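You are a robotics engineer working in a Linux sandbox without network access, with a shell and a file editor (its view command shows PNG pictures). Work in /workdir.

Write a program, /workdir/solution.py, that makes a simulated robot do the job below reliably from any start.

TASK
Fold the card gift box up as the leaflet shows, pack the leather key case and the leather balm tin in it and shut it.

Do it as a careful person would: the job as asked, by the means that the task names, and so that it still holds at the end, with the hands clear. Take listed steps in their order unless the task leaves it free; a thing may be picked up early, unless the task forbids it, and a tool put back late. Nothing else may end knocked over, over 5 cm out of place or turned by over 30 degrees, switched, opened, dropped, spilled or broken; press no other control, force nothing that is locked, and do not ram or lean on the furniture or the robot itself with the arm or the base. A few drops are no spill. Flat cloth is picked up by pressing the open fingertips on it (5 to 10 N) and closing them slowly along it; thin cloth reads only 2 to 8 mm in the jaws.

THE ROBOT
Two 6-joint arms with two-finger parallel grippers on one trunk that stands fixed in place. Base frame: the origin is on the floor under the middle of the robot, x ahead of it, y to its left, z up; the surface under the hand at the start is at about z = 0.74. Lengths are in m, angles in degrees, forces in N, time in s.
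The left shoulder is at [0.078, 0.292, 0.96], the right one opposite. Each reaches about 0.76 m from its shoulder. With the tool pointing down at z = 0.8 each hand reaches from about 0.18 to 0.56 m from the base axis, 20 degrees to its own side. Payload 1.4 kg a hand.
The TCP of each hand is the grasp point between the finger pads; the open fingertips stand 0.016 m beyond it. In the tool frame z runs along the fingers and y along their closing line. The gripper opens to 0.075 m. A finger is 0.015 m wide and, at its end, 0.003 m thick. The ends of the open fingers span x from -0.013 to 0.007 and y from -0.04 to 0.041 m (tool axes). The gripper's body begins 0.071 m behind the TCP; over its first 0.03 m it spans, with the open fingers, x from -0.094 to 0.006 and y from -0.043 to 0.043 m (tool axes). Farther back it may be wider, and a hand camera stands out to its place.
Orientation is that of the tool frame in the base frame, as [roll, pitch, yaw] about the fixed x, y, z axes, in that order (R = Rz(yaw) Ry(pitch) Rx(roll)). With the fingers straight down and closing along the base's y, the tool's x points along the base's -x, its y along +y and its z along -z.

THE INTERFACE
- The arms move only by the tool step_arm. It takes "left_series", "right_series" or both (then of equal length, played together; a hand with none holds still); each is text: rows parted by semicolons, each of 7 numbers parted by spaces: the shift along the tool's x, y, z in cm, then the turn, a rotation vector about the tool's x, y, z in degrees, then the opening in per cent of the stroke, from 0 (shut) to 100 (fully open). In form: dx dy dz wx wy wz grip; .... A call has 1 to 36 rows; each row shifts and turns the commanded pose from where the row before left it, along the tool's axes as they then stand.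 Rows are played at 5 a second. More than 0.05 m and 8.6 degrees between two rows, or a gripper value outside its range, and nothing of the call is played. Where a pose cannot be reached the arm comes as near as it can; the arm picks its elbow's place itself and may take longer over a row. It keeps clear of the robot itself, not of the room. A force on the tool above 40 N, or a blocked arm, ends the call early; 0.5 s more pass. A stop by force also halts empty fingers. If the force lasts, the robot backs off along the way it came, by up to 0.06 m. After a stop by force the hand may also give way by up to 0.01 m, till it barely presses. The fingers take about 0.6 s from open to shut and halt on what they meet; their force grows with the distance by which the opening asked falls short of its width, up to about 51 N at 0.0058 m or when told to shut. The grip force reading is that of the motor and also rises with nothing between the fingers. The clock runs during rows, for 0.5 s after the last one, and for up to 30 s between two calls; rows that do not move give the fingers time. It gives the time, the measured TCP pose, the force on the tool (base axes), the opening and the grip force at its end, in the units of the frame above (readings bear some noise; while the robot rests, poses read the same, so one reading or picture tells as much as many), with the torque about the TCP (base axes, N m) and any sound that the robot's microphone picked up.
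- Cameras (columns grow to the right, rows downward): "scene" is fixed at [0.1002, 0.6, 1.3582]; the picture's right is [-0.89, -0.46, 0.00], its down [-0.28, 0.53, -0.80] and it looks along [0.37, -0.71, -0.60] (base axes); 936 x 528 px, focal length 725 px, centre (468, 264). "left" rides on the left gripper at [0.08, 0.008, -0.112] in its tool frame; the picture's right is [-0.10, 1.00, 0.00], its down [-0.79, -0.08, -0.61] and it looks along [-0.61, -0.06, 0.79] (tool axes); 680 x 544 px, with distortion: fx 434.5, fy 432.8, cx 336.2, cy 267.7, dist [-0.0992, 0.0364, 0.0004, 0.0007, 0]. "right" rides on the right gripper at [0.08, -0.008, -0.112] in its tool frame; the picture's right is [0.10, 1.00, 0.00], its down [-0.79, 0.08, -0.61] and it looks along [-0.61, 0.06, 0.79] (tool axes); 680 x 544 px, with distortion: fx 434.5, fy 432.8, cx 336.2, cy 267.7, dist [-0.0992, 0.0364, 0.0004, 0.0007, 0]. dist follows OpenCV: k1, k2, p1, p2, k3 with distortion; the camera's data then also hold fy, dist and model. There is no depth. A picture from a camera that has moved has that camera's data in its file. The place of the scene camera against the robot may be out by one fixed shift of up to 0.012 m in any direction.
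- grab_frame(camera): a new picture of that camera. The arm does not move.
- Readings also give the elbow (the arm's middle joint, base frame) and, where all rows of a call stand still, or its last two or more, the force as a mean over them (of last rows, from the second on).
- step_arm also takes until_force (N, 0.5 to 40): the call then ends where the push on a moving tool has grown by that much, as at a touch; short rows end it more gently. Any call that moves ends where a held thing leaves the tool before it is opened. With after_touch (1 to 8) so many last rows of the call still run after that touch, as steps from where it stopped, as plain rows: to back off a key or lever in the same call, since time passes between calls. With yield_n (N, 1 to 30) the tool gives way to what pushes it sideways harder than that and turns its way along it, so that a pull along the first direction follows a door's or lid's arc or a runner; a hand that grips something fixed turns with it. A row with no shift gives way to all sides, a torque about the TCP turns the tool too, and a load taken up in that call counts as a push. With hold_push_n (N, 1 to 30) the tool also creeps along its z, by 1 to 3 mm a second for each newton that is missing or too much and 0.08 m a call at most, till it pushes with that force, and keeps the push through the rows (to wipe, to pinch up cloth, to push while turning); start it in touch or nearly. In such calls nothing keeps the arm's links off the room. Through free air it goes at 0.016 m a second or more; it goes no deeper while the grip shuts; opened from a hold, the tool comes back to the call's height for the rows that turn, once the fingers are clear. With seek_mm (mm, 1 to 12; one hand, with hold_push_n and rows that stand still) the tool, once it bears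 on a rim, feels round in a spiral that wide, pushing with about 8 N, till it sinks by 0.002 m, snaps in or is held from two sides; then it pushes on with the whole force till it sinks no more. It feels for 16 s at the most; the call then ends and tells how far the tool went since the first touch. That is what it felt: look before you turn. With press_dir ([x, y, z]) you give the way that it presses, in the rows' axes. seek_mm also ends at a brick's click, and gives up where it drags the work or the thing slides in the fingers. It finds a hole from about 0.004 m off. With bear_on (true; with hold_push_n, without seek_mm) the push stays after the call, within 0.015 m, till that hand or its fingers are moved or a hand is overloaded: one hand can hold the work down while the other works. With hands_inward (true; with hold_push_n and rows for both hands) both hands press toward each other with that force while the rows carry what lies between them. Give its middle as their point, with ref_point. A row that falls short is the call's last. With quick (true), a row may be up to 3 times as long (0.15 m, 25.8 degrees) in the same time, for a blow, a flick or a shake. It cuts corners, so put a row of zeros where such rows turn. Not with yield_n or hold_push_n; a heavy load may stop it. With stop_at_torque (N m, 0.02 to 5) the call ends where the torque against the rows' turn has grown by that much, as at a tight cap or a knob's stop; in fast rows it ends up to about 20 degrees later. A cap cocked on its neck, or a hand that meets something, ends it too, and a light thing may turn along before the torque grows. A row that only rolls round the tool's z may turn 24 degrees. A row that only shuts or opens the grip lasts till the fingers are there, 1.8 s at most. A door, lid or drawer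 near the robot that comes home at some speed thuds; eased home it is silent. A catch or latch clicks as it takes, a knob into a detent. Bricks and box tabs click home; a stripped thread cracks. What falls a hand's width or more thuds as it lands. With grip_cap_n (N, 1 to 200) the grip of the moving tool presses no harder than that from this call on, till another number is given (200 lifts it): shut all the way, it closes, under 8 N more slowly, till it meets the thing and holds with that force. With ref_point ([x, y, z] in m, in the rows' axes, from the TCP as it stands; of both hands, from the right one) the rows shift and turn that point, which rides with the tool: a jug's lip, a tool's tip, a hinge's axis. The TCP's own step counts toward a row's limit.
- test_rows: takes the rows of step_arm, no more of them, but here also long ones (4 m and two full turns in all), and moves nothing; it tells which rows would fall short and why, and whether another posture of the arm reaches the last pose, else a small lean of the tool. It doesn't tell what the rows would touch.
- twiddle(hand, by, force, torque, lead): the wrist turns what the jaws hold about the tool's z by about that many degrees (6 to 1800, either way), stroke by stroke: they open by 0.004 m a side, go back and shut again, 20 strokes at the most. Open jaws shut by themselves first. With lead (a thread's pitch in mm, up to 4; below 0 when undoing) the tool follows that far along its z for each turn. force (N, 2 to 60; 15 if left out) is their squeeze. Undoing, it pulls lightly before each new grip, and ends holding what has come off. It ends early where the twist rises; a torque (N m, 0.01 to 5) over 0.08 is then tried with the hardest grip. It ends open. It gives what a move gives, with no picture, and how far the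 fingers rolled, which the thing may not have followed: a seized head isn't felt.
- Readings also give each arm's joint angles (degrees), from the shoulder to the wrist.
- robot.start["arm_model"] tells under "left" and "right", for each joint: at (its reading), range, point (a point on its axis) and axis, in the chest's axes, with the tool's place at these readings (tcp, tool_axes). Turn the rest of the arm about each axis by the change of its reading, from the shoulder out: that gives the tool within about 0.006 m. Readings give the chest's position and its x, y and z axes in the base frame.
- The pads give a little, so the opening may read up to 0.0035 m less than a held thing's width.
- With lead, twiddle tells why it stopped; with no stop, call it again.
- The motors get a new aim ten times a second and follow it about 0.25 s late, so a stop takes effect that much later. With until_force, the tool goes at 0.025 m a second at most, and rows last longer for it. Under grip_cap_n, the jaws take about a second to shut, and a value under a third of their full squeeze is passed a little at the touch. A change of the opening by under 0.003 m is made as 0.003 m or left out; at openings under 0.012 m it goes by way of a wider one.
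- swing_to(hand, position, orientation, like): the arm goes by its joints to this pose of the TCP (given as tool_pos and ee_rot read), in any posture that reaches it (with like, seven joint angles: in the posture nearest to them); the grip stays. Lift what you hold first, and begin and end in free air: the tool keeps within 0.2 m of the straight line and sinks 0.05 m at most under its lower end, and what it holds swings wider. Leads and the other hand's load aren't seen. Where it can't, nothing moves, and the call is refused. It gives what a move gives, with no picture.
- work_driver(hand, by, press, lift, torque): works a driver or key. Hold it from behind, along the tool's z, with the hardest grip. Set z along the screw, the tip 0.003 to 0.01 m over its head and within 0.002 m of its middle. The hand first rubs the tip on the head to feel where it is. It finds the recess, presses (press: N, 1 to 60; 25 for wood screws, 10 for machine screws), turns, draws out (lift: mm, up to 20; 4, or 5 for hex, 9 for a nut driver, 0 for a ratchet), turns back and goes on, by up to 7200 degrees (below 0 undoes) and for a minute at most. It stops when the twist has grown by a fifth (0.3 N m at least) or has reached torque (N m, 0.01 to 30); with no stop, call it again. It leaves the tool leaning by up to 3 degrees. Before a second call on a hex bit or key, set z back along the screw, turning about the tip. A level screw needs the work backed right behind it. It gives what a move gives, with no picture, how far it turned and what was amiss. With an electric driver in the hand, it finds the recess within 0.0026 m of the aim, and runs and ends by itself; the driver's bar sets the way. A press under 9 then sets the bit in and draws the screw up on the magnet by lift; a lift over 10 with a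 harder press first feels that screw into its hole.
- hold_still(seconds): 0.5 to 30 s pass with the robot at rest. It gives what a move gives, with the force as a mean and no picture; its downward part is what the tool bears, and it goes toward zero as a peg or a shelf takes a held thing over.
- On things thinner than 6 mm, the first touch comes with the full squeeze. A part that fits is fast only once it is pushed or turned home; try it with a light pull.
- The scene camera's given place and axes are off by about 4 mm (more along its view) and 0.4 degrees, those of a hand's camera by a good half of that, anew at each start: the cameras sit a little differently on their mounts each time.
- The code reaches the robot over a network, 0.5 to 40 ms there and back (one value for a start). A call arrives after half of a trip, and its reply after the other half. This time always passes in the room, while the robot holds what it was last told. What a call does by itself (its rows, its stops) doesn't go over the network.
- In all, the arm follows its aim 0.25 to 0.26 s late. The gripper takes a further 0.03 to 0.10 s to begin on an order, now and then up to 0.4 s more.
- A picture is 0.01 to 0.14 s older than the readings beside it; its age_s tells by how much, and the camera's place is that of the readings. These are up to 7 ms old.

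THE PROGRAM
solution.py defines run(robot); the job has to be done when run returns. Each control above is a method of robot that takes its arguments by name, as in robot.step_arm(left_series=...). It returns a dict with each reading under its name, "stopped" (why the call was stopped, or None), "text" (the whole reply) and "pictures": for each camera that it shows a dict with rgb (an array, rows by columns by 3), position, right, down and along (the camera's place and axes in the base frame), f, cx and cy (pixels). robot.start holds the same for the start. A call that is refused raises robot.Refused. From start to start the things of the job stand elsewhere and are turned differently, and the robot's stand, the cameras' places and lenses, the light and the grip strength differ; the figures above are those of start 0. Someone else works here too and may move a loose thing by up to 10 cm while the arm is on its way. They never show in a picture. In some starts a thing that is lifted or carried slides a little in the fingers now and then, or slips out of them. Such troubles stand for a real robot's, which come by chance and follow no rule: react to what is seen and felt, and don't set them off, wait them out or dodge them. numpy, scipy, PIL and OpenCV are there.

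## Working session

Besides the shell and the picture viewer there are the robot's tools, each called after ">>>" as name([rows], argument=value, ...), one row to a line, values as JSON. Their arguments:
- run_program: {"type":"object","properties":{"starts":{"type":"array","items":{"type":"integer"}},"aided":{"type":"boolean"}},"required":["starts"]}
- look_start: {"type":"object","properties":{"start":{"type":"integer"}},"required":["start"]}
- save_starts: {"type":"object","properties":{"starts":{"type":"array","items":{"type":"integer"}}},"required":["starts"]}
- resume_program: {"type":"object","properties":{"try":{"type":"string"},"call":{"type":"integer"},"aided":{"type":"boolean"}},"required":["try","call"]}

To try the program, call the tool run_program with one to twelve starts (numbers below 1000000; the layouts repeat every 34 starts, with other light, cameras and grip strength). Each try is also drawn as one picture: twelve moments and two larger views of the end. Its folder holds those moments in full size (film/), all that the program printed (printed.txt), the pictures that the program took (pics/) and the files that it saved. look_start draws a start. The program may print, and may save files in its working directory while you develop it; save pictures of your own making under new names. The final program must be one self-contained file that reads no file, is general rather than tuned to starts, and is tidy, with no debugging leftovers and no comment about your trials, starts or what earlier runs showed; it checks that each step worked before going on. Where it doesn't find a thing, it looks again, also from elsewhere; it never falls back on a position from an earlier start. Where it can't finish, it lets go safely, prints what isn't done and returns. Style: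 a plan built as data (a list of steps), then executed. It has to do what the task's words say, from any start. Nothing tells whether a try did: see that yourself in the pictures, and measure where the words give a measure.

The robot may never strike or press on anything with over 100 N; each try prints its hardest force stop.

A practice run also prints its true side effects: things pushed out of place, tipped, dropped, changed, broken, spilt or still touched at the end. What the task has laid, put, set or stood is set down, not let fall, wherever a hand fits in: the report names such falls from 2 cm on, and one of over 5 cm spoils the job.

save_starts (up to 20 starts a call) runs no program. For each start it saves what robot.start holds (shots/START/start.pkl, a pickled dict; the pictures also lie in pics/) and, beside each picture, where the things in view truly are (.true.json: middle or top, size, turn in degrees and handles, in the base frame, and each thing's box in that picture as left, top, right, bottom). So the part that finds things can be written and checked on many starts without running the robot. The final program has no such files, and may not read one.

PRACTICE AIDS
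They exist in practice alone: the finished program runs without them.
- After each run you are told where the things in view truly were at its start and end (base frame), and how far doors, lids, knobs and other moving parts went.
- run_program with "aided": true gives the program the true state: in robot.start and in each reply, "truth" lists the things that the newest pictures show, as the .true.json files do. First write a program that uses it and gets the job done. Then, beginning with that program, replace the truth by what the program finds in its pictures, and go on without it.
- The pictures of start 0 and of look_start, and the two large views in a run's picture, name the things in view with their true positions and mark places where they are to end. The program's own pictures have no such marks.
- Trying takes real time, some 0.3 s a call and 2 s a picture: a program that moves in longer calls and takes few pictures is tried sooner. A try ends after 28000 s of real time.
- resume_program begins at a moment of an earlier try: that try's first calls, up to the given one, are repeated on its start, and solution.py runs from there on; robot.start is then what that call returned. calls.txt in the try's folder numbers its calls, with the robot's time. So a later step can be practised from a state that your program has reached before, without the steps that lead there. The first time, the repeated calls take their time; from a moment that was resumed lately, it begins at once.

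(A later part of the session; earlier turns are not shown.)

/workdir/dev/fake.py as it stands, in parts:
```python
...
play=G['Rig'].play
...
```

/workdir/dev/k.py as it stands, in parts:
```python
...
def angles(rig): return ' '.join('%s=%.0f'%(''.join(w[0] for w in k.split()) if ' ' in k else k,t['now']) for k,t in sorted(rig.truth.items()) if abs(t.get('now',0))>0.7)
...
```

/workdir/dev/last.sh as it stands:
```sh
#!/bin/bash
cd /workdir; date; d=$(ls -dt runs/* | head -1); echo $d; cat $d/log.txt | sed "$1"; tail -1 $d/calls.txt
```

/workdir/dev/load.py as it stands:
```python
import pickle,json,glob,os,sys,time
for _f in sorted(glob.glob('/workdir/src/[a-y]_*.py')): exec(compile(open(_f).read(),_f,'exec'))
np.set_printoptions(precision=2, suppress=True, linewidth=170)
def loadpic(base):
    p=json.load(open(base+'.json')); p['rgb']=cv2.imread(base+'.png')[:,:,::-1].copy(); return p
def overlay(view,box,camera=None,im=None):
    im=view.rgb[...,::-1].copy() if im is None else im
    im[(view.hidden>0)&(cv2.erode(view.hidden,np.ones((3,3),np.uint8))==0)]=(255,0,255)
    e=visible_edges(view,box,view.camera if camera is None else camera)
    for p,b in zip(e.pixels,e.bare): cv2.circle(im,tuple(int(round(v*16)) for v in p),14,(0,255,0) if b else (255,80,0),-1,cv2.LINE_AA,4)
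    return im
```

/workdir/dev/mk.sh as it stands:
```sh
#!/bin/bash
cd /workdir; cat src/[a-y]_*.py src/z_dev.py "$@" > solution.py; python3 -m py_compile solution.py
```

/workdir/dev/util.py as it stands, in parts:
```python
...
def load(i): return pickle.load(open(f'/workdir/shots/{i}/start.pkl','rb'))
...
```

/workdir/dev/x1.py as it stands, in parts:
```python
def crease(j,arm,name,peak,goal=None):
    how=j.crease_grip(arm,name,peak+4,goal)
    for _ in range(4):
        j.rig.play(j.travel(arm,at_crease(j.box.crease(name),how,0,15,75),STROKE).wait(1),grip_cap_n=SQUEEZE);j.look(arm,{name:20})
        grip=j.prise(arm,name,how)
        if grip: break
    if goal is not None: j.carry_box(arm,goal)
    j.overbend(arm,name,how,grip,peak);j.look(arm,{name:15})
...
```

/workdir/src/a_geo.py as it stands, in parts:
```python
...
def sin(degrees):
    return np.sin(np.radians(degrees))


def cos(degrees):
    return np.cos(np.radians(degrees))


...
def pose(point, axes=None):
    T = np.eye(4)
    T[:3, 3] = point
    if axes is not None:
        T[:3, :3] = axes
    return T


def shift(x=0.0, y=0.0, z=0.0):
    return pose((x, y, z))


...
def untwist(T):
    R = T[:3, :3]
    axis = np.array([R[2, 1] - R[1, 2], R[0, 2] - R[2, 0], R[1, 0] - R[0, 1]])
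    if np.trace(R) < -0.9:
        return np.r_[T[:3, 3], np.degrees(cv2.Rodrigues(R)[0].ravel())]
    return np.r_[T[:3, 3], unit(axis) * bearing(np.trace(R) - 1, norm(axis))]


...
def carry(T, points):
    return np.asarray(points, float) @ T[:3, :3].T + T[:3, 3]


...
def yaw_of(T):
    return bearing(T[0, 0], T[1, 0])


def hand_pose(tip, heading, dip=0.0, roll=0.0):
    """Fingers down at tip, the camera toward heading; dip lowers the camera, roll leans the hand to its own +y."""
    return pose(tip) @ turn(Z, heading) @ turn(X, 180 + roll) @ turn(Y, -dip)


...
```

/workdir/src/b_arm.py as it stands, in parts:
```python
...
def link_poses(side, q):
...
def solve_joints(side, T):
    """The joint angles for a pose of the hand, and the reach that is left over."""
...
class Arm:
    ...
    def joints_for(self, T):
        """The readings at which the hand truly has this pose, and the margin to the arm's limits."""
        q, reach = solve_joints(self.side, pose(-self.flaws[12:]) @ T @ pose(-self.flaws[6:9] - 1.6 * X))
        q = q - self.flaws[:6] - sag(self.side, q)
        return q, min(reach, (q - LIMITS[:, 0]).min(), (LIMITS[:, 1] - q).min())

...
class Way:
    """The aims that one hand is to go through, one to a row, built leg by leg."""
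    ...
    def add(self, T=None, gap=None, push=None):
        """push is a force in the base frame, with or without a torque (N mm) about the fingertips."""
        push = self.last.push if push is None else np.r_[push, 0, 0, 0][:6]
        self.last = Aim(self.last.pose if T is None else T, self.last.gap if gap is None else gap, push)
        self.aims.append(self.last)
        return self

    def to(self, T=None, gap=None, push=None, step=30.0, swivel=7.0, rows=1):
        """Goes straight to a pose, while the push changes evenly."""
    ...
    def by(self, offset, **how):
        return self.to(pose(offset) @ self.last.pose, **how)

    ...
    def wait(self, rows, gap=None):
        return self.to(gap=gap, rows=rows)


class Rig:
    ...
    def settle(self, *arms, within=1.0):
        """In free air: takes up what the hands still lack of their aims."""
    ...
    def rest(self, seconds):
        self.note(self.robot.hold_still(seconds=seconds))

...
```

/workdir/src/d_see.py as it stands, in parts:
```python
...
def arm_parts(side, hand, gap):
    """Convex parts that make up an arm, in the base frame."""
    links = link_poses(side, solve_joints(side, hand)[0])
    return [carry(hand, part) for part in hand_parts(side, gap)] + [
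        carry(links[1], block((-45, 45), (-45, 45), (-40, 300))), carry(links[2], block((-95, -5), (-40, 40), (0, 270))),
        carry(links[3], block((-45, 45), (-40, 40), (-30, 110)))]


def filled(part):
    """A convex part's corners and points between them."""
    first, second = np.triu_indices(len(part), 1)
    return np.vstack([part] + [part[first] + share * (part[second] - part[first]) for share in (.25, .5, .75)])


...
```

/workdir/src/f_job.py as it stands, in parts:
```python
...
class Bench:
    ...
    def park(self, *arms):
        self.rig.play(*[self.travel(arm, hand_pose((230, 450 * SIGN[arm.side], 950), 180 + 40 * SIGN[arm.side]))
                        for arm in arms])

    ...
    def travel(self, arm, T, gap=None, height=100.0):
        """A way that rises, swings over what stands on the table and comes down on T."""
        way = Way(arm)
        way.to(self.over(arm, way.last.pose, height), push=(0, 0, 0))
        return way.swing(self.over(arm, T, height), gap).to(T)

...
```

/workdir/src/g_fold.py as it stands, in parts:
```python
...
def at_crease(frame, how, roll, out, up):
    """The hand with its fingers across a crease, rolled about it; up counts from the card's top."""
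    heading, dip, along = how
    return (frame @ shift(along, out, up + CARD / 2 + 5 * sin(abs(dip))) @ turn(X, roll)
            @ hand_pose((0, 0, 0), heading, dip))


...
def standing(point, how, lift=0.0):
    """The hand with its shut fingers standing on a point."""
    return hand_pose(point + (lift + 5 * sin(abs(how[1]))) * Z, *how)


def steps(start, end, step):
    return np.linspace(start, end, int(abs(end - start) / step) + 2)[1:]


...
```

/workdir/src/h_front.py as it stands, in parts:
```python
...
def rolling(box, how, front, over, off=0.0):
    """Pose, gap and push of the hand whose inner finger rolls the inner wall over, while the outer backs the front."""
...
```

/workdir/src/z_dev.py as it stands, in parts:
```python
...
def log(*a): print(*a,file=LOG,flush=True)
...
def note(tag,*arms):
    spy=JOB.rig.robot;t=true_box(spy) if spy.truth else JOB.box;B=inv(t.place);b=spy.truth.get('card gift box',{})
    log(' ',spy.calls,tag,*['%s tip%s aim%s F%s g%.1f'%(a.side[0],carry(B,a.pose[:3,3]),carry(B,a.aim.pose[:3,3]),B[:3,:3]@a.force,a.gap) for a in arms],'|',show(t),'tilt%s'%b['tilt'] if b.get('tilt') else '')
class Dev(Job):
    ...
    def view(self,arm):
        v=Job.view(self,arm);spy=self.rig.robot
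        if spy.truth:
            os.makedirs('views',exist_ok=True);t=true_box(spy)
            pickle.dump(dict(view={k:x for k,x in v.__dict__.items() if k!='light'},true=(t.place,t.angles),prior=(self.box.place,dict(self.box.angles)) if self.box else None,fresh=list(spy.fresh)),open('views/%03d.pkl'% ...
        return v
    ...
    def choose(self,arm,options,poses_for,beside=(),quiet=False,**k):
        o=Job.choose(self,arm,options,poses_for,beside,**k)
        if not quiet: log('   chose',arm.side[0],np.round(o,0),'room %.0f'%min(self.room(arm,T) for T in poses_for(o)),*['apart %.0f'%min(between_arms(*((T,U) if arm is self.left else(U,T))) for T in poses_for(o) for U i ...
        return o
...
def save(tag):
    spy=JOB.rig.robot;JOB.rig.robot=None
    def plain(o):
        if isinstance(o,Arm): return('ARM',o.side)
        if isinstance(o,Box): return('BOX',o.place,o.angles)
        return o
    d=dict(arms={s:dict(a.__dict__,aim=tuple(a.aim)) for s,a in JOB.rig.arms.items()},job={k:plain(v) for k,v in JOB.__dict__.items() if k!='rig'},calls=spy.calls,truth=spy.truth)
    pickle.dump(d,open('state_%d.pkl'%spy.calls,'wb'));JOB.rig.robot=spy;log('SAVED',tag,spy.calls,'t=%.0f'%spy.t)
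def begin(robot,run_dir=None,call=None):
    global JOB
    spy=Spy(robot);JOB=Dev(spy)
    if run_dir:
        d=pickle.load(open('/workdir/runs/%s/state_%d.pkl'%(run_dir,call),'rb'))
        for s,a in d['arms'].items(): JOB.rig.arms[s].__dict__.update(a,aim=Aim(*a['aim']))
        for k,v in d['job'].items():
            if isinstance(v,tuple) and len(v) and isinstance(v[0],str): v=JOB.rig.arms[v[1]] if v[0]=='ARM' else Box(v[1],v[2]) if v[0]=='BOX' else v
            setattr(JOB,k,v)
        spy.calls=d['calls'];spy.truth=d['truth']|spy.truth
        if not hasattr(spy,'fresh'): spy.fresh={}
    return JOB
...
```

```bash
cd /workdir && sed -i 's#cat $d/log.txt#cat $d/log.txt | sed "$1"#' dev/last.sh && dev/last.sh 's/s+=.*be-=[0-9]*/~/'
```

```text
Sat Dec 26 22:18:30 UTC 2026
runs/026_start9
  184 roll120 l tip[  2.4 -54.3  37.1] aim[ -0.  -52.4  40.1] F[ 0.8 -3.2  3.5] g33.1 | 397.8 -51.0 189.3 fr=90 to=12 in=110 ~ 
  185 roll178 l tip[  2.2 -62.4  33.4] aim[  0.  -63.2  23.7] F[ 1.4 -2.2  8.6] g14.8 | 397.8 -51.0 189.3 fr=90 to=34 in=124 ~ 
  186 squeezed l tip[  1.5 -64.9  33. ] aim[ -0.1 -63.4  23.7] F[0.4 0.3 8.4] g10.1 | 397.8 -51.2 189.3 fr=90 to=47 in=124 ~ 
SAVED squeezed 186 t=425
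  187 held l tip[  1.5 -65.   32.8] aim[  0.  -63.2  23.7] F[-0.3  0.9  8.4] g9.7 | 397.8 -51.0 189.3 fr=90 to=50 in=123 ~ 
  188 roll120 l tip[  4.4 -56.7  29.6] aim[ -0.  -52.4  40.1] F[-1.8  3.8 -0.4] g34.3 | 397.8 -51.0 189.3 fr=86 to=36 in=100 ~ 
  189 roll150 l tip[  3.6 -59.5  23.7] aim[  0.  -57.2  30.4] F[ 2.5 -2.4  2. ] g21.1 | 397.8 -51.0 189.3 fr=89 to=40 in=117 ~ 
  190 roll178 l tip[  3.5 -63.5  20.3] aim[  0.  -63.2  23.7] F[-1.9  3.1  2. ] g11.7 | 397.8 -51.0 189.3 fr=90 to=49 in=124 ~ 
  191 squeezed l tip[  3.1 -64.8  20.2] aim[  0.  -63.2  23.7] F[-2.2  5.2  2.5] g9.7 | 397.8 -51.0 189.3 fr=91 to=54 in=123 ~ 
  192 roll120 l tip[  5.2 -56.7  30.3] aim[ -0.  -52.4  40.1] F[-2.1  3.4 -0.1] g33.9 | 397.8 -51.0 189.3 fr=85 to=37 in=99 ~ 
  193 roll150 l tip[  4.6 -59.7  25.2] aim[  0.  -57.2  30.4] F[ 1.8 -1.6  3.4] g23.8 | 397.8 -51.0 189.3 fr=88 to=41 in=112 ~ 
  194 roll178 l tip[  4.8 -63.5  21.5] aim[  0.  -63.2  23.7] F[-1.9  3.   2.6] g12.1 | 397.8 -51.0 189.3 fr=90 to=48 in=124 ~ 
  195 squeezed l tip[  4.6 -64.8  21.1] aim[  0.  -63.2  23.7] F[-0.9  4.4  2.8] g9.7 | 397.8 -51.0 189.3 fr=91 to=54 in=124 ~ 
  196 down15 l tip[  5.5 -65.5  18.8] aim[  0.  -63.2  23.7] F[-1.   3.9 11.9] g9.4 | 397.8 -51.0 189.3 fr=90 to=55 in=123 ~ 
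  197 down30 l tip[  9.7 -69.1  14.1] aim[  0.  -63.2  23.7] F[-2.3  7.7 26.1] g9.4 | 397.8 -51.0 189.3 fr=90 to=57 in=122 ~ 
  198 tilt0 l tip[  4.9 -66.3  18.5] aim[  0.  -63.   22.4] F[ 4.6 -5.2 11.3] g8.2 | 397.8 -51.0 189.3 fr=90 to=59 in=120 ~ 
  199 tilt6 l tip[  6.4 -65.3  18.4] aim[  0.  -63.   22.4] F[ 5.  -8.  11.6] g9.4 | 397.8 -51.0 189.3 fr=90 to=60 in=120 ~ 
  200 tilt12 l tip[  6.3 -64.6  22. ] aim[  0.2 -63.   22.4] F[  5.  -11.2  12.3] g11.3 | 398.0 -51.0 189.3 fr=90 to=61 in=119 ba=2 ~ tilt2
  201 tilt18 l tip[  6.4 -64.5  25.2] aim[  0.1 -63.2  22.4] F[  4.5 -11.3  13.3] g13.3 | 398.0 -51.2 189.4 fr=90 to=62 in=118 ba=4 ~ tilt3
   TEXT 202 left hand out of reach, approached as far as the arm can: row 1 (row 1: the arm would meet the other arm; short by 0.005 m and 2.0 degrees)
  202 tilt24 l tip[  6.4 -64.5  25.1] aim[  7.2 -64.   25.1] F[ 1.9 -7.8 13.3] g13.3 | 398.0 -51.2 189.4 fr=90 to=62 in=118 ba=4 ~ tilt3
  203 back l tip[  6.7 -64.5  16.1] aim[  0.1 -63.2  22.4] F[-0.3  0.6 18.1] g8.2 | 398.0 -51.2 189.4 fr=90 to=59 in=120 ~ 
   STOP 204 stopped in row 1 (left hand): the force on the tool passed its limit at 40 N (the readings are from after the stop); the commanded pose is now the measured one
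  204 eased l tip[  5.4 -58.4   4.2] aim[  5.1 -58.7   4.1] F[-1.5  1.5 14.4] g20.7 | 397.4 -47.2 189.2 fr=89 to=50 in=115 ~ 
206 464.1 s grab_frame
```

View /workdir/tmp/leaf.png

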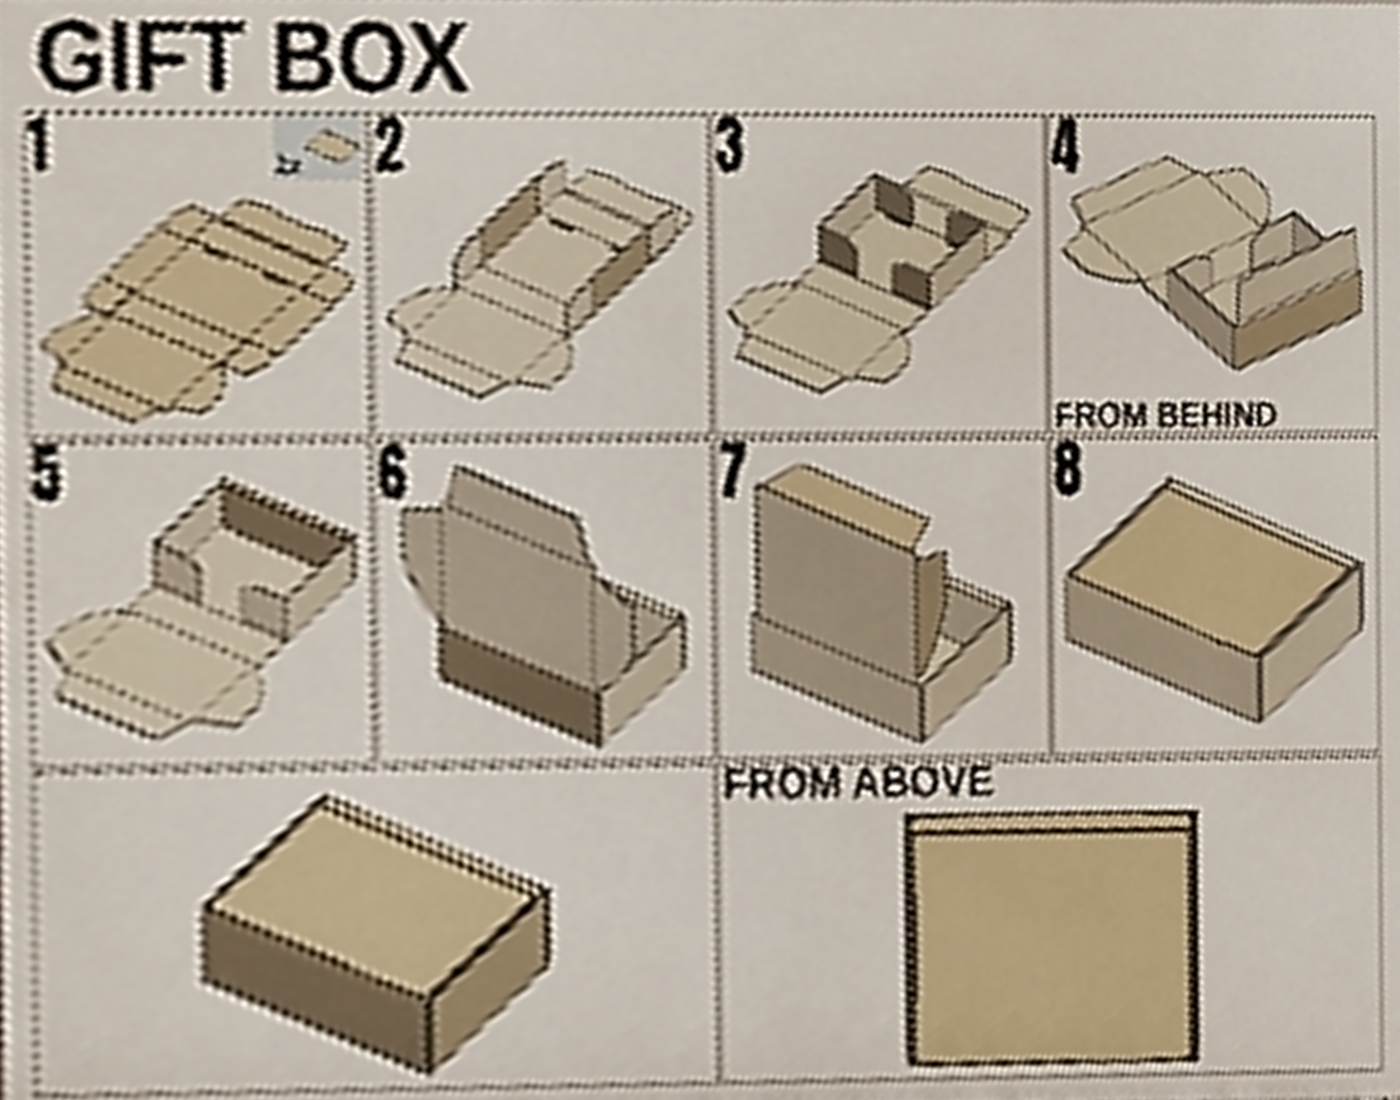

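```bash
cd /workdir && ls runs/026_start9/pics runs/025_start9/pics; grep -h "REST\|^ *[0-9]* *90\|120" runs/017*/log.txt | cut -c1-200 | head -20; ls runs
```

```text
runs/025_start9/pics:
176_right.json
176_right.png
180_left.json
180_left.png
189_left.json
189_left.png
194_left.json
194_left.png
200_left.json
200_left.png
205_left.json
205_left.png
210_left.json
210_left.png
223_left.json
223_left.png
233_left.json
233_left.png

runs/026_start9/pics:
224_left.json
224_left.png
249_right.json
249_right.png
250_left.json
250_left.png
REST right tip [  8.  213.4  14.5] aim [  5.9 211.8  15.4] F [ 3.2 -0.4 -0.9] gap 0.0192 | lf=54 [0.469, -0.011, 0.741] -175.0 0 
120 right tip [  6.8 193.   12.9] aim [  5.9 193.1  14.7] F [11.1  5.4  6.7] gap 0.0021 | lf=120 [0.47, -0.006, 0.742] -175.0 0 
REST right tip [  6.5 204.9  16.6] aim [  5.9 204.   16.4] F [ 4.1 -0.3  0.1] gap 0.0192 | lf=63 [0.471, -0.004, 0.741] -175.0 0 
90 right tip [  6.2 194.7  16.1] aim [  5.9 193.6  17. ] F [-6.8 -0.   4.2] gap 0.0021 | lf=90 [0.47, 0.001, 0.742] -175.0 0 
REST right tip [  8.6 193.   17.5] aim [  5.9 192.6  17. ] F [-1.1  0.6 -1.2] gap 0.0192 | lf=75 [0.469, 0.005, 0.742] -175.0 0 
REST right tip [ -5.8 164.5   8.6] aim [  5.9 177.6  16.7] F [-2.1  0.4  2.2] gap 0.0192 | lf=117 [0.482, 0.022, 0.742] -176.0 0 
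REST right tip [-11.5 153.    8.3] aim [  5.9 157.6  16.7] F [1.6 2.3 2.8] gap 0.0192 | lf=107 [0.487, 0.041, 0.742] -176.0 0 
003_start7
004_start14
004_start7
004_start8
005_start7
006_start7
007_start7
008_start18
009_start18
010_start18
011_start18
012_start18
013_start18
014_start7
015_start18
016_start18
017_start18
018_start18
019_start9
020_start9
021_start9
022_start9
023_start9
024_start9
025_start9
026_start9
```

```bash
cd /workdir && sed -i "s/if not hasattr(spy,'fresh')/if 'fresh' not in spy.__dict__/" src/z_dev.py && cat > dev/x4.py <<'EOF'
def experiment(robot):
    j=begin(robot,'025_start9',182);L,R=j.left,j.right;how=(180,25,-55)
    f0,o0=j.box.angles['front'],j.box.angles['top']+j.box.angles['inner']
    T,g,p=rolling(j.box,how,f0,o0,18)
    j.rig.play(Way(L).by(10*Z).to(pose(50*Z)@T,g).to(T))
    w=Way(L).to(rolling(j.box,how,f0,o0)[0],step=8)
    for s in steps(0,1,.15): w.add(*rolling(j.box,how,f0+(90-f0)*s,o0))
    def roll(w,a,b):
        for x in steps(a,b,7): w.add(*rolling(j.box,how,90,x))
        j.rig.play(w.wait(1));note('roll%d'%b,L)
    roll(w,o0,120);roll(Way(L),120,178)
    f=j.box.crease('front')
    j.rig.play(Way(L).to(at_crease(f,how,0,-3,22),gap=0,push=-2*Z,rows=5));note('squeezed',L)
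    j.rig.play(Way(R).to(push=0*Z,rows=2).to(R.aim.pose@shift(z=-100)))
    point=carry(j.box.place,(-68,-60,56.5));y=yaw_of(j.box.place)
    st=j.choose(R,[(y+h,d,r) for h in(90,120,150,180,60) for d in(0,10,20,30) for r in(0,10,-10,20,-20)],lambda h:[standing(point,h)],[L.pose],enough=20)
    j.rig.play(Way(R).to(standing(point,st,40),0).to(standing(point,st,5),step=10));j.rig.settle(R);j.view(R)
    j.rig.play(Way(R).to(standing(point,st),rows=2).to(push=-8*Z,rows=3).wait(2));note('on ridge',L,R);save('on ridge')
    j.rig.play(Way(L).to(gap=L.gap+1.5,rows=3));note('eased',L,R)
    for F in(15,22,29,35):
        j.rig.play(Way(R).to(push=-F*Z,rows=3).wait(4));note('press%d'%F,L,R)
    j.rig.rest(5);note('held',L,R)
    j.rig.play(Way(L).to(gap=0,rows=4));note('squeeze',L,R)
    j.rig.play(Way(L).to(push=-20*Z,rows=4).wait(4));note('both',L,R)
    j.rig.play(Way(L).to(push=0*Z,rows=3),Way(R).to(push=0*Z,rows=3).by(30*Z));note('off',L,R)
    j.rig.play(Way(L).to(gap=45,rows=4));note('open',L,R)
EOF
dev/mk.sh dev/x4.py && python3 dev/fake.py 9
```

```text
   chose r [-111.   30.  -20.] room 86 apart 11
SAVED on ridge 193 t=21
```

>>> resume_program(try="025_start9", call=182, aided=true)

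```text
start 9: the program ran to its end; ended at 449 s after 21 calls; force stops 0; side effects: order box inner is still touched; picture: runs/027_start9/film.png
truly, at the start (base frame, m): card gift box middle [0.448, -0.058, 0.741], turned 148.0 degrees; leather key case middle [0.567, 0.209, 0.75], turned -21.0 degrees; card gift box inside top [0.447, -0.059, 0.743], turned 148.0 degrees; leather balm tin middle [0.443, 0.249, 0.75], turned -82.0 degrees; card gift box lid flap middle [0.311, -0.28, 0.741], turned to 0.0 degrees (shut 90.0, open 0.0); card gift box left lid wing middle [0.438, -0.266, 0.741], turned to 0.0 degrees (shut 90.0, open 0.0); card gift box lid middle [0.354, -0.21, 0.741], turned to -0.0 degrees (shut 90.0, open 0.0); card gift box right lid wing middle [0.267, -0.16, 0.741], turned to 0.0 degrees (shut 90.0, open 0.0); card gift box back wall middle [0.4, -0.136, 0.741], turned to -0.0 degrees (shut 90.0, open 0.0); card gift box left back ear middle [0.495, -0.195, 0.741], turned to 0.0 degrees (shut 90.0, open 0.0); card gift box right back ear middle [0.305, -0.077, 0.741], turned to 0.0 degrees (shut 90.0, open 0.0)
truly, at the end (base frame, m): card gift box middle [0.433, -0.077, 0.742], turned -150.0 degrees; leather key case middle [0.457, 0.365, 0.75], turned -41.0 degrees; card gift box inside top [0.434, -0.078, 0.743], turned -150.0 degrees; card gift box left front ear middle [0.455, 0.015, 0.773], turned to 79.5 degrees (shut 90.0, open 0.0); card gift box inner wall middle [0.382, 0.014, 0.813], turned to 31.8 degrees (shut 90.0, open 0.0); card gift box left side middle [0.514, -0.03, 0.766], turned to 75.9 degrees (shut 90.0, open 0.0); card gift box wall top middle [0.384, 0.01, 0.785], turned to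 1.4 degrees (shut 90.0, open 0.0); card gift box right front ear middle [0.349, -0.051, 0.77], turned to 88.3 degrees (shut 90.0, open 0.0); card gift box front wall middle [0.392, -0.005, 0.762], turned to 52.1 degrees (shut 90.0, open 0.0); card gift box left back ear middle [0.522, -0.101, 0.773], turned to 85.9 degrees (shut 90.0, open 0.0); card gift box right side middle [0.356, -0.121, 0.767], turned to 83.7 degrees (shut 90.0, open 0.0); card gift box back wall middle [0.479, -0.157, 0.741], turned to 0.1 degrees (shut 90.0, open 0.0); card gift box right back ear middle [0.412, -0.163, 0.77], turned to 87.7 degrees (shut 90.0, open 0.0); card gift box left lid wing middle [0.611, -0.185, 0.742], turned to 0.1 degrees (shut 90.0, open 0.0); card gift box lid middle [0.522, -0.232, 0.742], turned to -0.0 degrees (shut 90.0, open 0.0); gift box leaflet middle [0.775, -0.064, 0.873], turned -93.0 degrees
truly, parts that move: card gift box lid flap turns from 90 (shut) to 0 (open) degrees: 0 at the start, 0 to 0 on the way, 0 at the end; card gift box left lid wing turns from 90 (shut) to 0 (open) degrees: 0 at the start, 0 to 0.1 on the way, 0.1 at the end; card gift box lid turns from 90 (shut) to 0 (open) degrees: -0 at the start, -0.2 to 0.1 on the way, -0 at the end; card gift box right lid wing turns from 90 (shut) to 0 (open) degrees: 0 at the start, 0 to 0.1 on the way, 0.1 at the end; card gift box back wall turns from 90 (shut) to 0 (open) degrees: -0 at the start, -0 to 0.2 on the way, 0.1 at the end; card gift box left back ear turns from 90 (shut) to 0 (open) degrees: 0 at the start, 0 to 86.3 on the way, 85.9 at the end; card gift box right back ear turns from 90 (shut) to 0 (open) degrees: 0 at the start, 0 to 88 on the way, 87.7 at the end; card gift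 box inner wall turns from 90 (shut) to 0 (open) degrees: 31.8 at the start, 31.8 to 51.9 on the way, 31.8 at the end
```

```bash
cd /workdir && dev/last.sh 's/s+=.*be-=[0-9]*/~/'
```

```text
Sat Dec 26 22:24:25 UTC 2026
runs/027_start9
   TEXT 183 left hand out of reach, approached as far as the arm can: row 9 (row 9: the arm would meet the robot's body; short by 0.006 m and 0.0 degrees)
   TEXT 184 left hand out of reach, approached as far as the arm can: row 14 (row 14: the arm would meet the robot's body; short by 0.005 m and 1.0 degrees)
  184 roll120 l tip[ 60.1 -61.6  64.2] aim[ 60.9 -61.2  64.1] F[-0.  -2.6  2.3] g45.6 | 397.8 -51.0 189.3 fr=90 to=6 in=50 ~ 
   TEXT 185 left hand out of reach, approached as far as the arm can: row 1 (row 1: the arm would meet the robot's body; short by 0.011 m and 8.0 degrees)
  185 roll178 l tip[ 59.6 -59.7  65.4] aim[ 60.4 -59.3  65.2] F[ 0.7 -3.6  4.5] g31.6 | 397.8 -51.0 189.3 fr=89 to=6 in=52 ~ 
   TEXT 186 left hand out of reach, approached as far as the arm can: row 1 (row 1: the arm would meet the robot's body; short by 0.011 m and 7.0 degrees)
  186 squeezed l tip[ 59.5 -65.   62.8] aim[ 59.1 -65.3  62.7] F[-0.1 -3.8  4.1] g0.0 | 397.8 -51.6 189.6 fr=92 to=7 in=41 ~ 
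   chose r [-81.  30. -10.] room 35 apart 32
  193 on ridge l tip[  45.7 -109.9   59.6] aim[  43.1 -108.7   62.7] F[-0.3 -1.4  1.9] g0.0 r tip[-68.2 -46.1   1.9] aim[-74.9 -60.   59. ] F[-3.4 -0.9  9.8] g0.0 | 420.0 -70.0 209.8 fr=52 to=1 in=32 ~ 
SAVED on ridge 193 t=430
  194 eased l tip[  46.2 -111.1   58.6] aim[  43.1 -108.7   62.7] F[-1.1 -0.1  1.2] g2.0 r tip[-68.2 -46.1   2. ] aim[-74.9 -60.   59. ] F[-1.5 -0.6  9.2] g0.0 | 420.0 -70.0 209.8 fr=52 to=1 in=32 ~ 
  195 press15 l tip[  46.2 -111.2   58.5] aim[  43.1 -108.7   62.7] F[-0.6 -0.3  1.6] g2.0 r tip[-67.  -45.6   0. ] aim[-74.9 -60.   59. ] F[ 0.3 -2.1 15.8] g0.0 | 420.0 -70.0 209.8 fr=52 to=1 in=32 ~ 
  196 press22 l tip[  46.2 -111.3   58.3] aim[  43.1 -108.7   62.7] F[-0.5 -0.7  1.2] g2.0 r tip[-64.4 -45.4  -2.8] aim[-74.9 -60.   59. ] F[-4.7 -3.  22.1] g0.0 | 420.0 -70.0 209.8 fr=52 to=1 in=32 ~ 
  197 press29 l tip[  46.3 -111.3   58.3] aim[  43.1 -108.7   62.7] F[-0.7 -0.5  1.2] g2.0 r tip[-62.1 -45.1  -7.6] aim[-74.9 -60.   59. ] F[-0.3 -3.4 27.6] g0.0 | 420.0 -70.0 209.8 fr=52 to=1 in=32 ~ 
   STOP 198 stopped in row 4 (right hand): the arm was blocked (hand on something outside); the commanded pose is now the measured one
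  198 press35 l tip[  46.  -111.3   58.5] aim[  46.8 -111.2   58.4] F[-0.1 -2.5  1.2] g2.0 r tip[-68.2 -47.6   3.1] aim[-68.5 -46.5   3.2] F[ 1.6 -0.4  4.7] g0.0 | 420.0 -70.2 209.9 fr=52 to=1 in=32 ~ 
  199 held l tip[  45.9 -111.5   58.4] aim[  46.8 -111.2   58.4] F[-0.2 -0.3  0.2] g2.0 r tip[-68.7 -47.8   3.6] aim[-68.5 -46.5   3.2] F[ 3.2 -0.2  3.5] g0.0 | 420.0 -70.2 209.9 fr=52 to=1 in=32 ~ 
  200 squeeze l tip[  45.6 -111.8   58.1] aim[  46.8 -111.2   58.4] F[-0.2  1.4  1.1] g0.0 r tip[-68.7 -47.8   3.6] aim[-68.5 -46.5   3.2] F[3.5 0.1 3.4] g0.0 | 420.0 -70.2 209.9 fr=51 to=1 in=32 ~ 
   TEXT 201 left hand out of reach, approached as far as the arm can: row 1 (row 1: the arm would meet the robot's body; short by 0.029 m and 5.0 degrees)
  201 both l tip[  46.3 -113.8   56.5] aim[  47.  -113.8   56.3] F[-0.4 -0.3  0.3] g0.0 r tip[-68.7 -47.8   3.6] aim[-68.8 -47.3   3.8] F[2.7 0.3 3.5] g0.0 | 420.0 -70.2 209.9 fr=51 to=1 in=32 ~ 
  202 off l tip[  63.4 -110.1   56.4] aim[  64.1 -110.1   56.3] F[-0.5 -0.1  0.6] g0.0 r tip[-86.6 -49.   58.1] aim[-54.8 -49.1  33.8] F[ 6.9  0.8 -1.1] g0.0 | 429.8 -63.6 207.1 fr=51 to=1 in=32 ~ 
  203 open l tip[  54.8 -128.1   54.6] aim[  55.  -126.    56.3] F[-0.1 -0.5  0.3] g44.9 r tip[-92.7 -57.3  58.4] aim[-60.9 -59.5  33.8] F[-0.5  0.1 -0.8] g0.0 | 433.0 -76.8 209.9 fr=52 to=1 in=32 ~ 
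203 448.9 s step_arm
```

```bash
cd /workdir && cat > dev/x5.py <<'EOF'
def experiment(robot):
    j=begin(robot,'023_start9',139);L,R=j.left,j.right
    j.rig.play(Way(L).to(push=0*Z,rows=2).by(70*Z));j.park(R)
    def row(A,B,g):
        D=inv(A@shift(z=-15))@B@shift(z=-15);return ' '.join('%.4f'%v for v in np.r_[untwist(D)*[.1,.1,.1,1,1,1],g])
    out=[];rng=np.random.default_rng(0);xs=np.arange(400,100,-10)
    while len(out)<130:
        y,z,h,d,r=rng.uniform(-120,420),rng.uniform(742,900),rng.choice([180,180,rng.uniform(0,360)])+rng.uniform(-40,40),rng.uniform(-25,40),rng.uniform(-35,35)
        PA=[hand_pose((x,y,z),h,d,r) for x in xs]
        if min(L.joints_for(PA[k])[1] for k in(0,10,20))<3: continue
        q0,q1=solve_joints('left',L.told)[0],solve_joints('left',PA[0])[0]
        S=[L.told]+[link_poses('left',q0+(q1-q0)*k/6)[-1] for k in range(1,6)]+PA
        try: out.append((PA,robot.test_rows(left_series='; '.join(row(u,v,50) for u,v in zip(S,S[1:])))['text']))
        except robot.Refused as e: log(e)
    pickle.dump(out,open('probe.pkl','wb'))
    how=(180,10,0);f=j.box.crease('top');down=-f[:3,2];length=58.3;back=9
    def rolled(roll,gap,lift=0.0):
        T=at_crease(f,how,roll,-back+(gap/2+1)*cos(roll),(gap/2+1)*sin(roll)+lift);p=22*down
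        return T,np.r_[p,np.cross(carry(f,(0,-back+12*(roll<0),0))-T[:3,3],p)]
    j.rig.play(j.travel(L,rolled(-2.3,75,25)[0],75).to(rolled(-2.3,75,6)[0],step=8));j.rig.settle(L)
    T,p=rolled(-2.3,75);j.rig.play(Way(L).to(T,step=4).to(push=p,rows=3).wait(2))
    T,p=rolled(-2.3,67);j.rig.play(Way(L).to(T,0,p,rows=3).wait(3),grip_cap_n=12);note('pinched',L)
    for r in(3,6,10,14,18,22,26,30):
        T,p=rolled(r,66);j.rig.play(Way(L).to(T,0,p).wait(1));note('r%d'%r,L)
    j.rig.play(Way(L).to(gap=75,rows=3));note('open',L)
EOF
dev/mk.sh dev/x5.py
```

```text
(no output)
```

>>> resume_program(try="023_start9", call=139, aided=true)

```text
start 9: the program ran to its end; ended at 364 s after 147 calls; force stops 0; side effects: order box roll is still touched; order box left front ear is still touched; picture: runs/028_start9/film.png
truly, at the start (base frame, m): card gift box middle [0.448, -0.058, 0.741], turned 148.0 degrees; leather key case middle [0.567, 0.209, 0.75], turned -21.0 degrees; card gift box inside top [0.447, -0.059, 0.743], turned 148.0 degrees; leather balm tin middle [0.443, 0.249, 0.75], turned -82.0 degrees; card gift box lid flap middle [0.311, -0.28, 0.741], turned to 0.0 degrees (shut 90.0, open 0.0); card gift box left lid wing middle [0.438, -0.266, 0.741], turned to 0.0 degrees (shut 90.0, open 0.0); card gift box lid middle [0.354, -0.21, 0.741], turned to -0.0 degrees (shut 90.0, open 0.0); card gift box right lid wing middle [0.267, -0.16, 0.741], turned to 0.0 degrees (shut 90.0, open 0.0); card gift box back wall middle [0.4, -0.136, 0.741], turned to -0.0 degrees (shut 90.0, open 0.0); card gift box left back ear middle [0.495, -0.195, 0.741], turned to 0.0 degrees (shut 90.0, open 0.0); card gift box right back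 ear middle [0.305, -0.077, 0.741], turned to 0.0 degrees (shut 90.0, open 0.0)
truly, at the end (base frame, m): card gift box middle [0.398, -0.046, 0.741], turned -170.0 degrees; leather key case middle [0.457, 0.365, 0.75], turned -41.0 degrees; leather balm tin middle [0.359, 0.377, 0.75], turned -82.0 degrees; card gift box inner wall middle [0.371, 0.101, 0.744], turned to 4.8 degrees (shut 90.0, open 0.0); card gift box wall top middle [0.376, 0.073, 0.741], turned to 1.5 degrees (shut 90.0, open 0.0); card gift box front wall middle [0.382, 0.045, 0.741], turned to -0.1 degrees (shut 90.0, open 0.0); card gift box right front ear middle [0.328, 0.006, 0.77], turned to 88.5 degrees (shut 90.0, open 0.0); card gift box left front ear middle [0.445, 0.024, 0.768], turned to 95.9 degrees (shut 90.0, open 0.0); card gift box left side middle [0.484, -0.03, 0.767], turned to 87.2 degrees (shut 90.0, open 0.0); card gift box right side middle [0.31, -0.062, 0.767], turned to 84.2 degrees (shut 90.0, open 0.0); card gift box right back ear middle [0.35, -0.119, 0.77], turned to 88.7 degrees (shut 90.0, open 0.0); card gift box left back ear middle [0.468, -0.099, 0.768], turned to 87.0 degrees (shut 90.0, open 0.0); card gift box back wall middle [0.415, -0.137, 0.741], turned to -0.0 degrees (shut 90.0, open 0.0); card gift box right lid wing middle [0.332, -0.243, 0.742], turned to 0.1 degrees (shut 90.0, open 0.0); card gift box lid middle [0.43, -0.222, 0.742], turned to 0.0 degrees (shut 90.0, open 0.0); card gift box lid flap middle [0.445, -0.303, 0.742], turned to 0.1 degrees (shut 90.0, open 0.0)
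truly, parts that move: card gift box lid flap turns from 90 (shut) to 0 (open) degrees: 0 at the start, 0 to 0.1 on the way, 0.1 at the end; card gift box left lid wing turns from 90 (shut) to 0 (open) degrees: 0 at the start, 0 to 0.1 on the way, 0.1 at the end; card gift box lid turns from 90 (shut) to 0 (open) degrees: -0 at the start, -0 to -0 on the way, 0 at the end; card gift box right lid wing turns from 90 (shut) to 0 (open) degrees: 0 at the start, 0 to 0.1 on the way, 0.1 at the end; card gift box back wall turns from 90 (shut) to 0 (open) degrees: -0 at the start, -0 to 0.1 on the way, -0 at the end; card gift box left back ear turns from 90 (shut) to 0 (open) degrees: 0 at the start, 0 to 87.1 on the way, 87 at the end; card gift box right back ear turns from 90 (shut) to 0 (open) degrees: 0 at the start, 0 to 88.8 on the way, 88.7 at the end; card gift box inner wall turns from 90 (shut) to 0 (open) degrees: 0.4 at the start, 0.3 to 22.9 on the way, 4.8 at the end
```

```bash
cd /workdir && dev/last.sh 's/s+=.*be-=[0-9]*/~/'; python3 -c "
import pickle;o=pickle.load(open('runs/028_start9/probe.pkl','rb'))
for p,t in o[:3]: print(t[:600],'\n')"
```

```text
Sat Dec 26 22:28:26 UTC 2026
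runs/028_start9
  147 pinched l tip[   3.4 -144.1   -2.6] aim[  -0.3 -139.1    0.4] F[ 1.3 -1.2 21.5] g66.3 | 398.0 -45.6 190.3 ~ 
  148 r3 l tip[   4.2 -142.6   -0.1] aim[  -0.3 -138.6    3.6] F[-0.1 -2.2 21.3] g65.5 | 398.0 -45.6 190.3 to=3 in=3 ~ 
  149 r6 l tip[   3.7 -142.     1.9] aim[  -0.3 -138.4    5.4] F[ 0.4 -1.8 21.2] g65.5 | 398.0 -45.6 190.3 to=5 in=5 ~ 
  150 r10 l tip[   3.2 -140.8    4.3] aim[  -0.3 -138.1    7.7] F[ 1.  -1.6 21.7] g65.1 | 398.0 -45.6 190.3 to=8 in=8 ~ 
  151 r14 l tip[   2.6 -139.2    6.5] aim[  -0.3 -137.6   10.1] F[ 0.2 -1.6 21.2] g64.7 | 398.0 -45.6 190.3 to=10 in=10 ~ 
  152 r18 l tip[   2.1 -138.5    8.8] aim[  -0.3 -137.    12.4] F[-3.   1.9 21.6] g63.2 | 398.0 -45.6 190.3 to=13 in=13 ~ 
  153 r22 l tip[   2.2 -140.9   10. ] aim[  -0.3 -136.2   14.6] F[-3.4  2.2 19.2] g54.6 | 398.0 -45.6 190.3 to=15 in=13 ~ 
  154 r26 l tip[   1.7 -142.3   10.6] aim[  -0.3 -135.3   16.8] F[ 2.4 -3.4 19.9] g51.1 | 398.0 -45.6 190.3 to=14 in=18 ~ 
  155 r30 l tip[   1.7 -140.3   12.1] aim[  -0.3 -134.2   18.9] F[ 0.4 -2.6 19.3] g50.7 | 398.0 -45.6 190.3 to=13 in=23 ~ 
  156 open l tip[   1.1 -148.8   18.8] aim[  -0.3 -134.2   18.9] F[-0.3 -2.6 20. ] g73.7 | 398.0 -45.6 190.3 to=2 in=5 ~ 
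286 363.5 s step_arm
left hand would fall short: row 27, 28, 29, 30, 31, 32, 33, 34, 35 (row 27: the arm would meet the robot's body; short by 0.004 m and 0.0 degrees; no clear posture reaches the last pose from here) 

left hand would fall short: row 20, 21, 22, 23, 24, 25, 26, 27, 28, 29, 30, 31, 32, 33, 34, 35 (row 20: the arm would meet the robot's body; short by 0.005 m and 0.0 degrees; no clear posture reaches the last pose from here) 

left hand would fall short: row 29, 30, 31, 32, 33, 34, 35 (row 29: the arm would meet the robot's body; short by 0.007 m and 0.0 degrees; no clear posture reaches the last pose from here) 
```

```bash
cd /workdir && cat > tmp/t.py <<'EOF'
exec(open('/workdir/dev/load.py').read())
import re
o=pickle.load(open('runs/028_start9/probe.pkl','rb'));D=[]
for PA,t in o:
    m=re.search(r'row (\d+): ([^;]*); short by ([\d.]+)',t)
    if not m: print('none');continue
    k=int(m[1])-6
    if 'body' not in m[2] or k<1: print(k,m[2]);continue
    T=pose((float(m[3])*1000,0,0))@PA[k];D.append(T)
D.sort(key=lambda T:T[1,3])
for T in D[::2]:
    P=arm_parts('left',T,37);s=''
    for i,n in((0,'fin'),(2,'body'),(3,'wrist'),(5,'cam'),(7,'fore'),(8,'wl')):
        p=filled(P[i]);s+=' %s%s'%(n,np.round(p[p[:,0].argmin()]).astype(int))
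    print(s)
pickle.dump(D,open('tmp/body.pkl','wb'))
EOF
python3 tmp/t.py
```

```text
none
none
none
25 joint 6 at its end (1 is at the shoulder)
none
none
none
none
0 joint 4 at its end (1 is at the shoulder)
none
0 joint 4 at its end (1 is at the shoulder)
0 joint 4 at its end (1 is at the shoulder)
none
none
none
none
none
 fin[159 -55 838] body[158 -46 852] wrist[183 -32 876] cam[ 96 -93 915] fore[ 102  142 1190] wl[ 157   42 1013]
 fin[261 -92 872] body[ 237 -152  893] wrist[ 203 -143  988] cam[ 146 -103  875] fore[ 111   92 1150] wl[ 185  -70 1067]
 fin[165 -50 844] body[156 -44 873] wrist[150 -38 974] cam[ 65 -87 887] fore[  83  124 1181] wl[ 135  -14 1046]
 fin[207 -30 886] body[139 -35 886] wrist[105 -10 978] cam[149  70 882] fore[  53  168 1206] wl[  88   38 1043]
 fin[144 -77 957] body[ 89 -37 955] wrist[ 103   41 1020] cam[197  80 898] fore[  40  230 1224] wl[  77  115 1034]
 fin[276   6 818] body[256 -34 870] wrist[234  25 949] cam[162   4 839] fore[ 131  154 1190] wl[184  91 975]
 fin[ 87 -41 972] body[  54 -101  965] wrist[  15 -127 1056] cam[-29 -36 970] fore[  23  116 1174] wl[  26  -53 1037]
 fin[139  40 904] body[129  43 932] wrist[ 118   42 1033] cam[ 40  -5 939] fore[  49  215 1222] wl[ 107   63 1110]
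 fin[132  -3 924] body[122 -15 950] wrist[ 117  -64 1039] cam[ 41 -73 933] fore[  71  118 1178] wl[112 -24 998]
 fin[162  41 763] body[179  89 832] wrist[204  87 860] cam[ 94  85 884] fore[ 117  171 1201] wl[ 181   96 1022]
 fin[191  -7 921] body[126  16 917] wrist[112  85 991] cam[199 165 884] fore[  41  246 1225] wl[  81  163 1016]
 fin[146  72 905] body[128  17 941] wrist[ 107   44 1036] cam[ 32  60 927] fore[  30  268 1227] wl[  86  124 1099]
 fin[162  76 873] body[159  70 902] wrist[173  30 995] cam[ 66  33 918] fore[  95  147 1194] wl[149  42 932]
 fin[175 108 892] body[113  80 889] wrist[ 66  98 977] cam[ 88 182 877] fore[  25  276 1226] wl[  57  159 1051]
 fin[268 116 859] body[255 115 886] wrist[229  94 982] cam[158  88 872] fore[ 110  187 1210] wl[ 198   92 1054]
 fin[265  83 866] body[256  70 891] wrist[249   8 972] cam[162  35 877] fore[ 150  118 1160] wl[228  17 918]
 fin[167 138 852] body[163 131 881] wrist[170  89 973] cam[ 66 104 895] fore[  96  168 1204] wl[144  91 910]
 fin[136 159 908] body[119 155 932] wrist[  80  123 1020] cam[ 24 134 902] fore[  26  275 1227] wl[ 74 128 969]
 fin[167 159 754] body[172 123 853] wrist[205 126 871] cam[130 212 890] fore[ 155  178 1194] wl[204 141 888]
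 fin[146 123 897] body[137 107 920] wrist[130  39 995] cam[ 54  56 890] fore[  81  158 1201] wl[119  76 963]
 fin[248 174 817] body[235 171 844] wrist[214 152 942] cam[160 102 833] fore[ 122  204 1212] wl[ 188  156 1017]
 fin[147  74 913] body[ 94 104 944] wrist[ 111  103 1044] cam[211 216 994] fore[  26  278 1227] wl[ 98 140 981]
 fin[137 160 927] body[132 143 952] wrist[ 142   83 1033] cam[ 62  73 930] fore[  68  212 1221] wl[125 121 997]
 fin[150 214 913] body[145 211 943] wrist[ 150  186 1041] cam[ 54 166 954] fore[  17  286 1224] wl[132 172 975]
 fin[160 212 765] body[185 275 818] wrist[213 278 843] cam[105 288 878] fore[ 185  249 1204] wl[206 247 883]
 fin[155 214 767] body[167 234 849] wrist[196 230 873] cam[ 97 180 896] fore[ 134  222 1215] wl[187 198 901]
 fin[120 265 927] body[107 278 951] wrist[  91  318 1043] cam[ 23 228 977] fore[-142  267 1108] wl[  56  260 1111]
 fin[265 196 874] body[244 131 867] wrist[208  99 956] cam[150 181 868] fore[  93  217 1220] wl[ 179  141 1052]
 fin[225 251 916] body[205 198 953] wrist[ 212  223 1052] cam[120 261 964] fore[  25  269 1223] wl[ 182  220 1114]
 fin[215 287 952] body[207 301 977] wrist[ 200  331 1074] cam[109 279 995] fore[ -23  262 1207] wl[ 166  257 1149]
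 fin[217 253 847] body[211 250 950] wrist[232 275 969] cam[122 304 949] fore[  69  342 1227] wl[211 366 976]
 fin[ 84 240 973] body[ 71 230 998] wrist[  52  180 1085] cam[-16 184 973] fore[  -3  364 1208] wl[  47  210 1043]
 fin[246 212 849] body[237 193 871] wrist[233 122 943] cam[162 136 834] fore[ 157  176 1193] wl[216 130 899]
 fin[224 316 915] body[201 280 968] wrist[ 161  343 1036] cam[109 302 921] fore[ -43  301 1200] wl[ 111  364 1084]
 fin[214 321 875] body[197 282 928] wrist[ 161  340 1003] cam[101 303 890] fore[  -9  315 1214] wl[ 113  365 1053]
 fin[168 343 912] body[138 315 967] wrist[ 151  377 1046] cam[ 67 391 944] fore[   3  316 1219] wl[131 382 990]
 fin[153 295 820] body[167 295 907] wrist[198 299 928] cam[135 205 937] fore[ 115  259 1225] wl[206 256 957]
 fin[215 290 951] body[206 223 964] wrist[ 223  207 1063] cam[ 117  262 1005] fore[  35  266 1225] wl[ 203  216 1004]
 fin[195 312 877] body[146 267 890] wrist[131 263 990] cam[ 92 356 904] fore[ -42  287 1199] wl[  98  248 1056]
 fin[168 321 879] body[181 370 949] wrist[205 368 978] cam[ 94 362 998] fore[  40  336 1226] wl[ 185  382 1021]
 fin[143 397 880] body[139 396 910] wrist[ 149  374 1009] cam[174 235 938] fore[ -12  315 1212] wl[ 122  367 1077]
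 fin[206 384 944] body[196 396 970] wrist[ 186  422 1068] cam[106 354 990] fore[   0  312 1219] wl[ 162  402 1152]
 fin[164 341 830] body[173 344 915] wrist[201 337 939] cam[107 275 947] fore[  82  342 1227] wl[202 350 964]
 fin[259 386 835] body[242 394 859] wrist[210 412 954] cam[158 337 860] fore[  89  358 1225] wl[ 168  395 1025]
 fin[127 376 939] body[110 323 978] wrist[  81  357 1069] cam[ 14 359 954] fore[ -67  205 1162] wl[  57  360 1144]
 fin[257 316 836] body[227 255 826] wrist[224 206 915] cam[148 307 874] fore[ 158  226 1209] wl[ 207  211 1003]
 fin[157 362 831] body[159 410 902] wrist[186 420 926] cam[ 95 364 963] fore[  88  370 1224] wl[171 431 965]
 fin[207 348 879] body[197 338 906] wrist[185 283 990] cam[101 308 893] fore[  44  262 1224] wl[ 151  243 1048]
 fin[150 406 889] body[133 361 938] wrist[ 108  412 1022] cam[ 36 395 912] fore[   8  296 1221] wl[ 92 415 963]
 fin[198 409 853] body[187 415 880] wrist[173 423 980] cam[ 95 372 887] fore[  43  336 1226] wl[ 141  397 1056]
 fin[161 424 917] body[153 436 944] wrist[ 156  472 1039] cam[ 82 377 986] fore[  38  335 1227] wl[142 447 988]
 fin[273 425 805] body[242 381 847] wrist[205 433 927] cam[157 425 803] fore[ 130  403 1208] wl[175 437 999]
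 fin[134 442 904] body[121 451 929] wrist[  95  462 1027] cam[ 24 421 925] fore[ -12  258 1209] wl[  79  407 1119]
 fin[182 423 893] body[168 422 920] wrist[ 143  399 1016] cam[ 70 400 906] fore[ -45  286 1198] wl[  92  364 1070]
 fin[192 361 894] body[159 302 884] wrist[179 240 962] cam[ 96 344 957] fore[  85  254 1226] wl[167 239 913]
 fin[158 398 935] body[154 331 945] wrist[ 162  313 1045] cam[ 57 360 978] fore[ -47  303 1198] wl[ 122  365 1117]
 fin[144 443 938] body[ 93 401 956] wrist[  71  417 1054] cam[ 39 493 950] fore[ -29  223 1192] wl[  65  391 1143]
```

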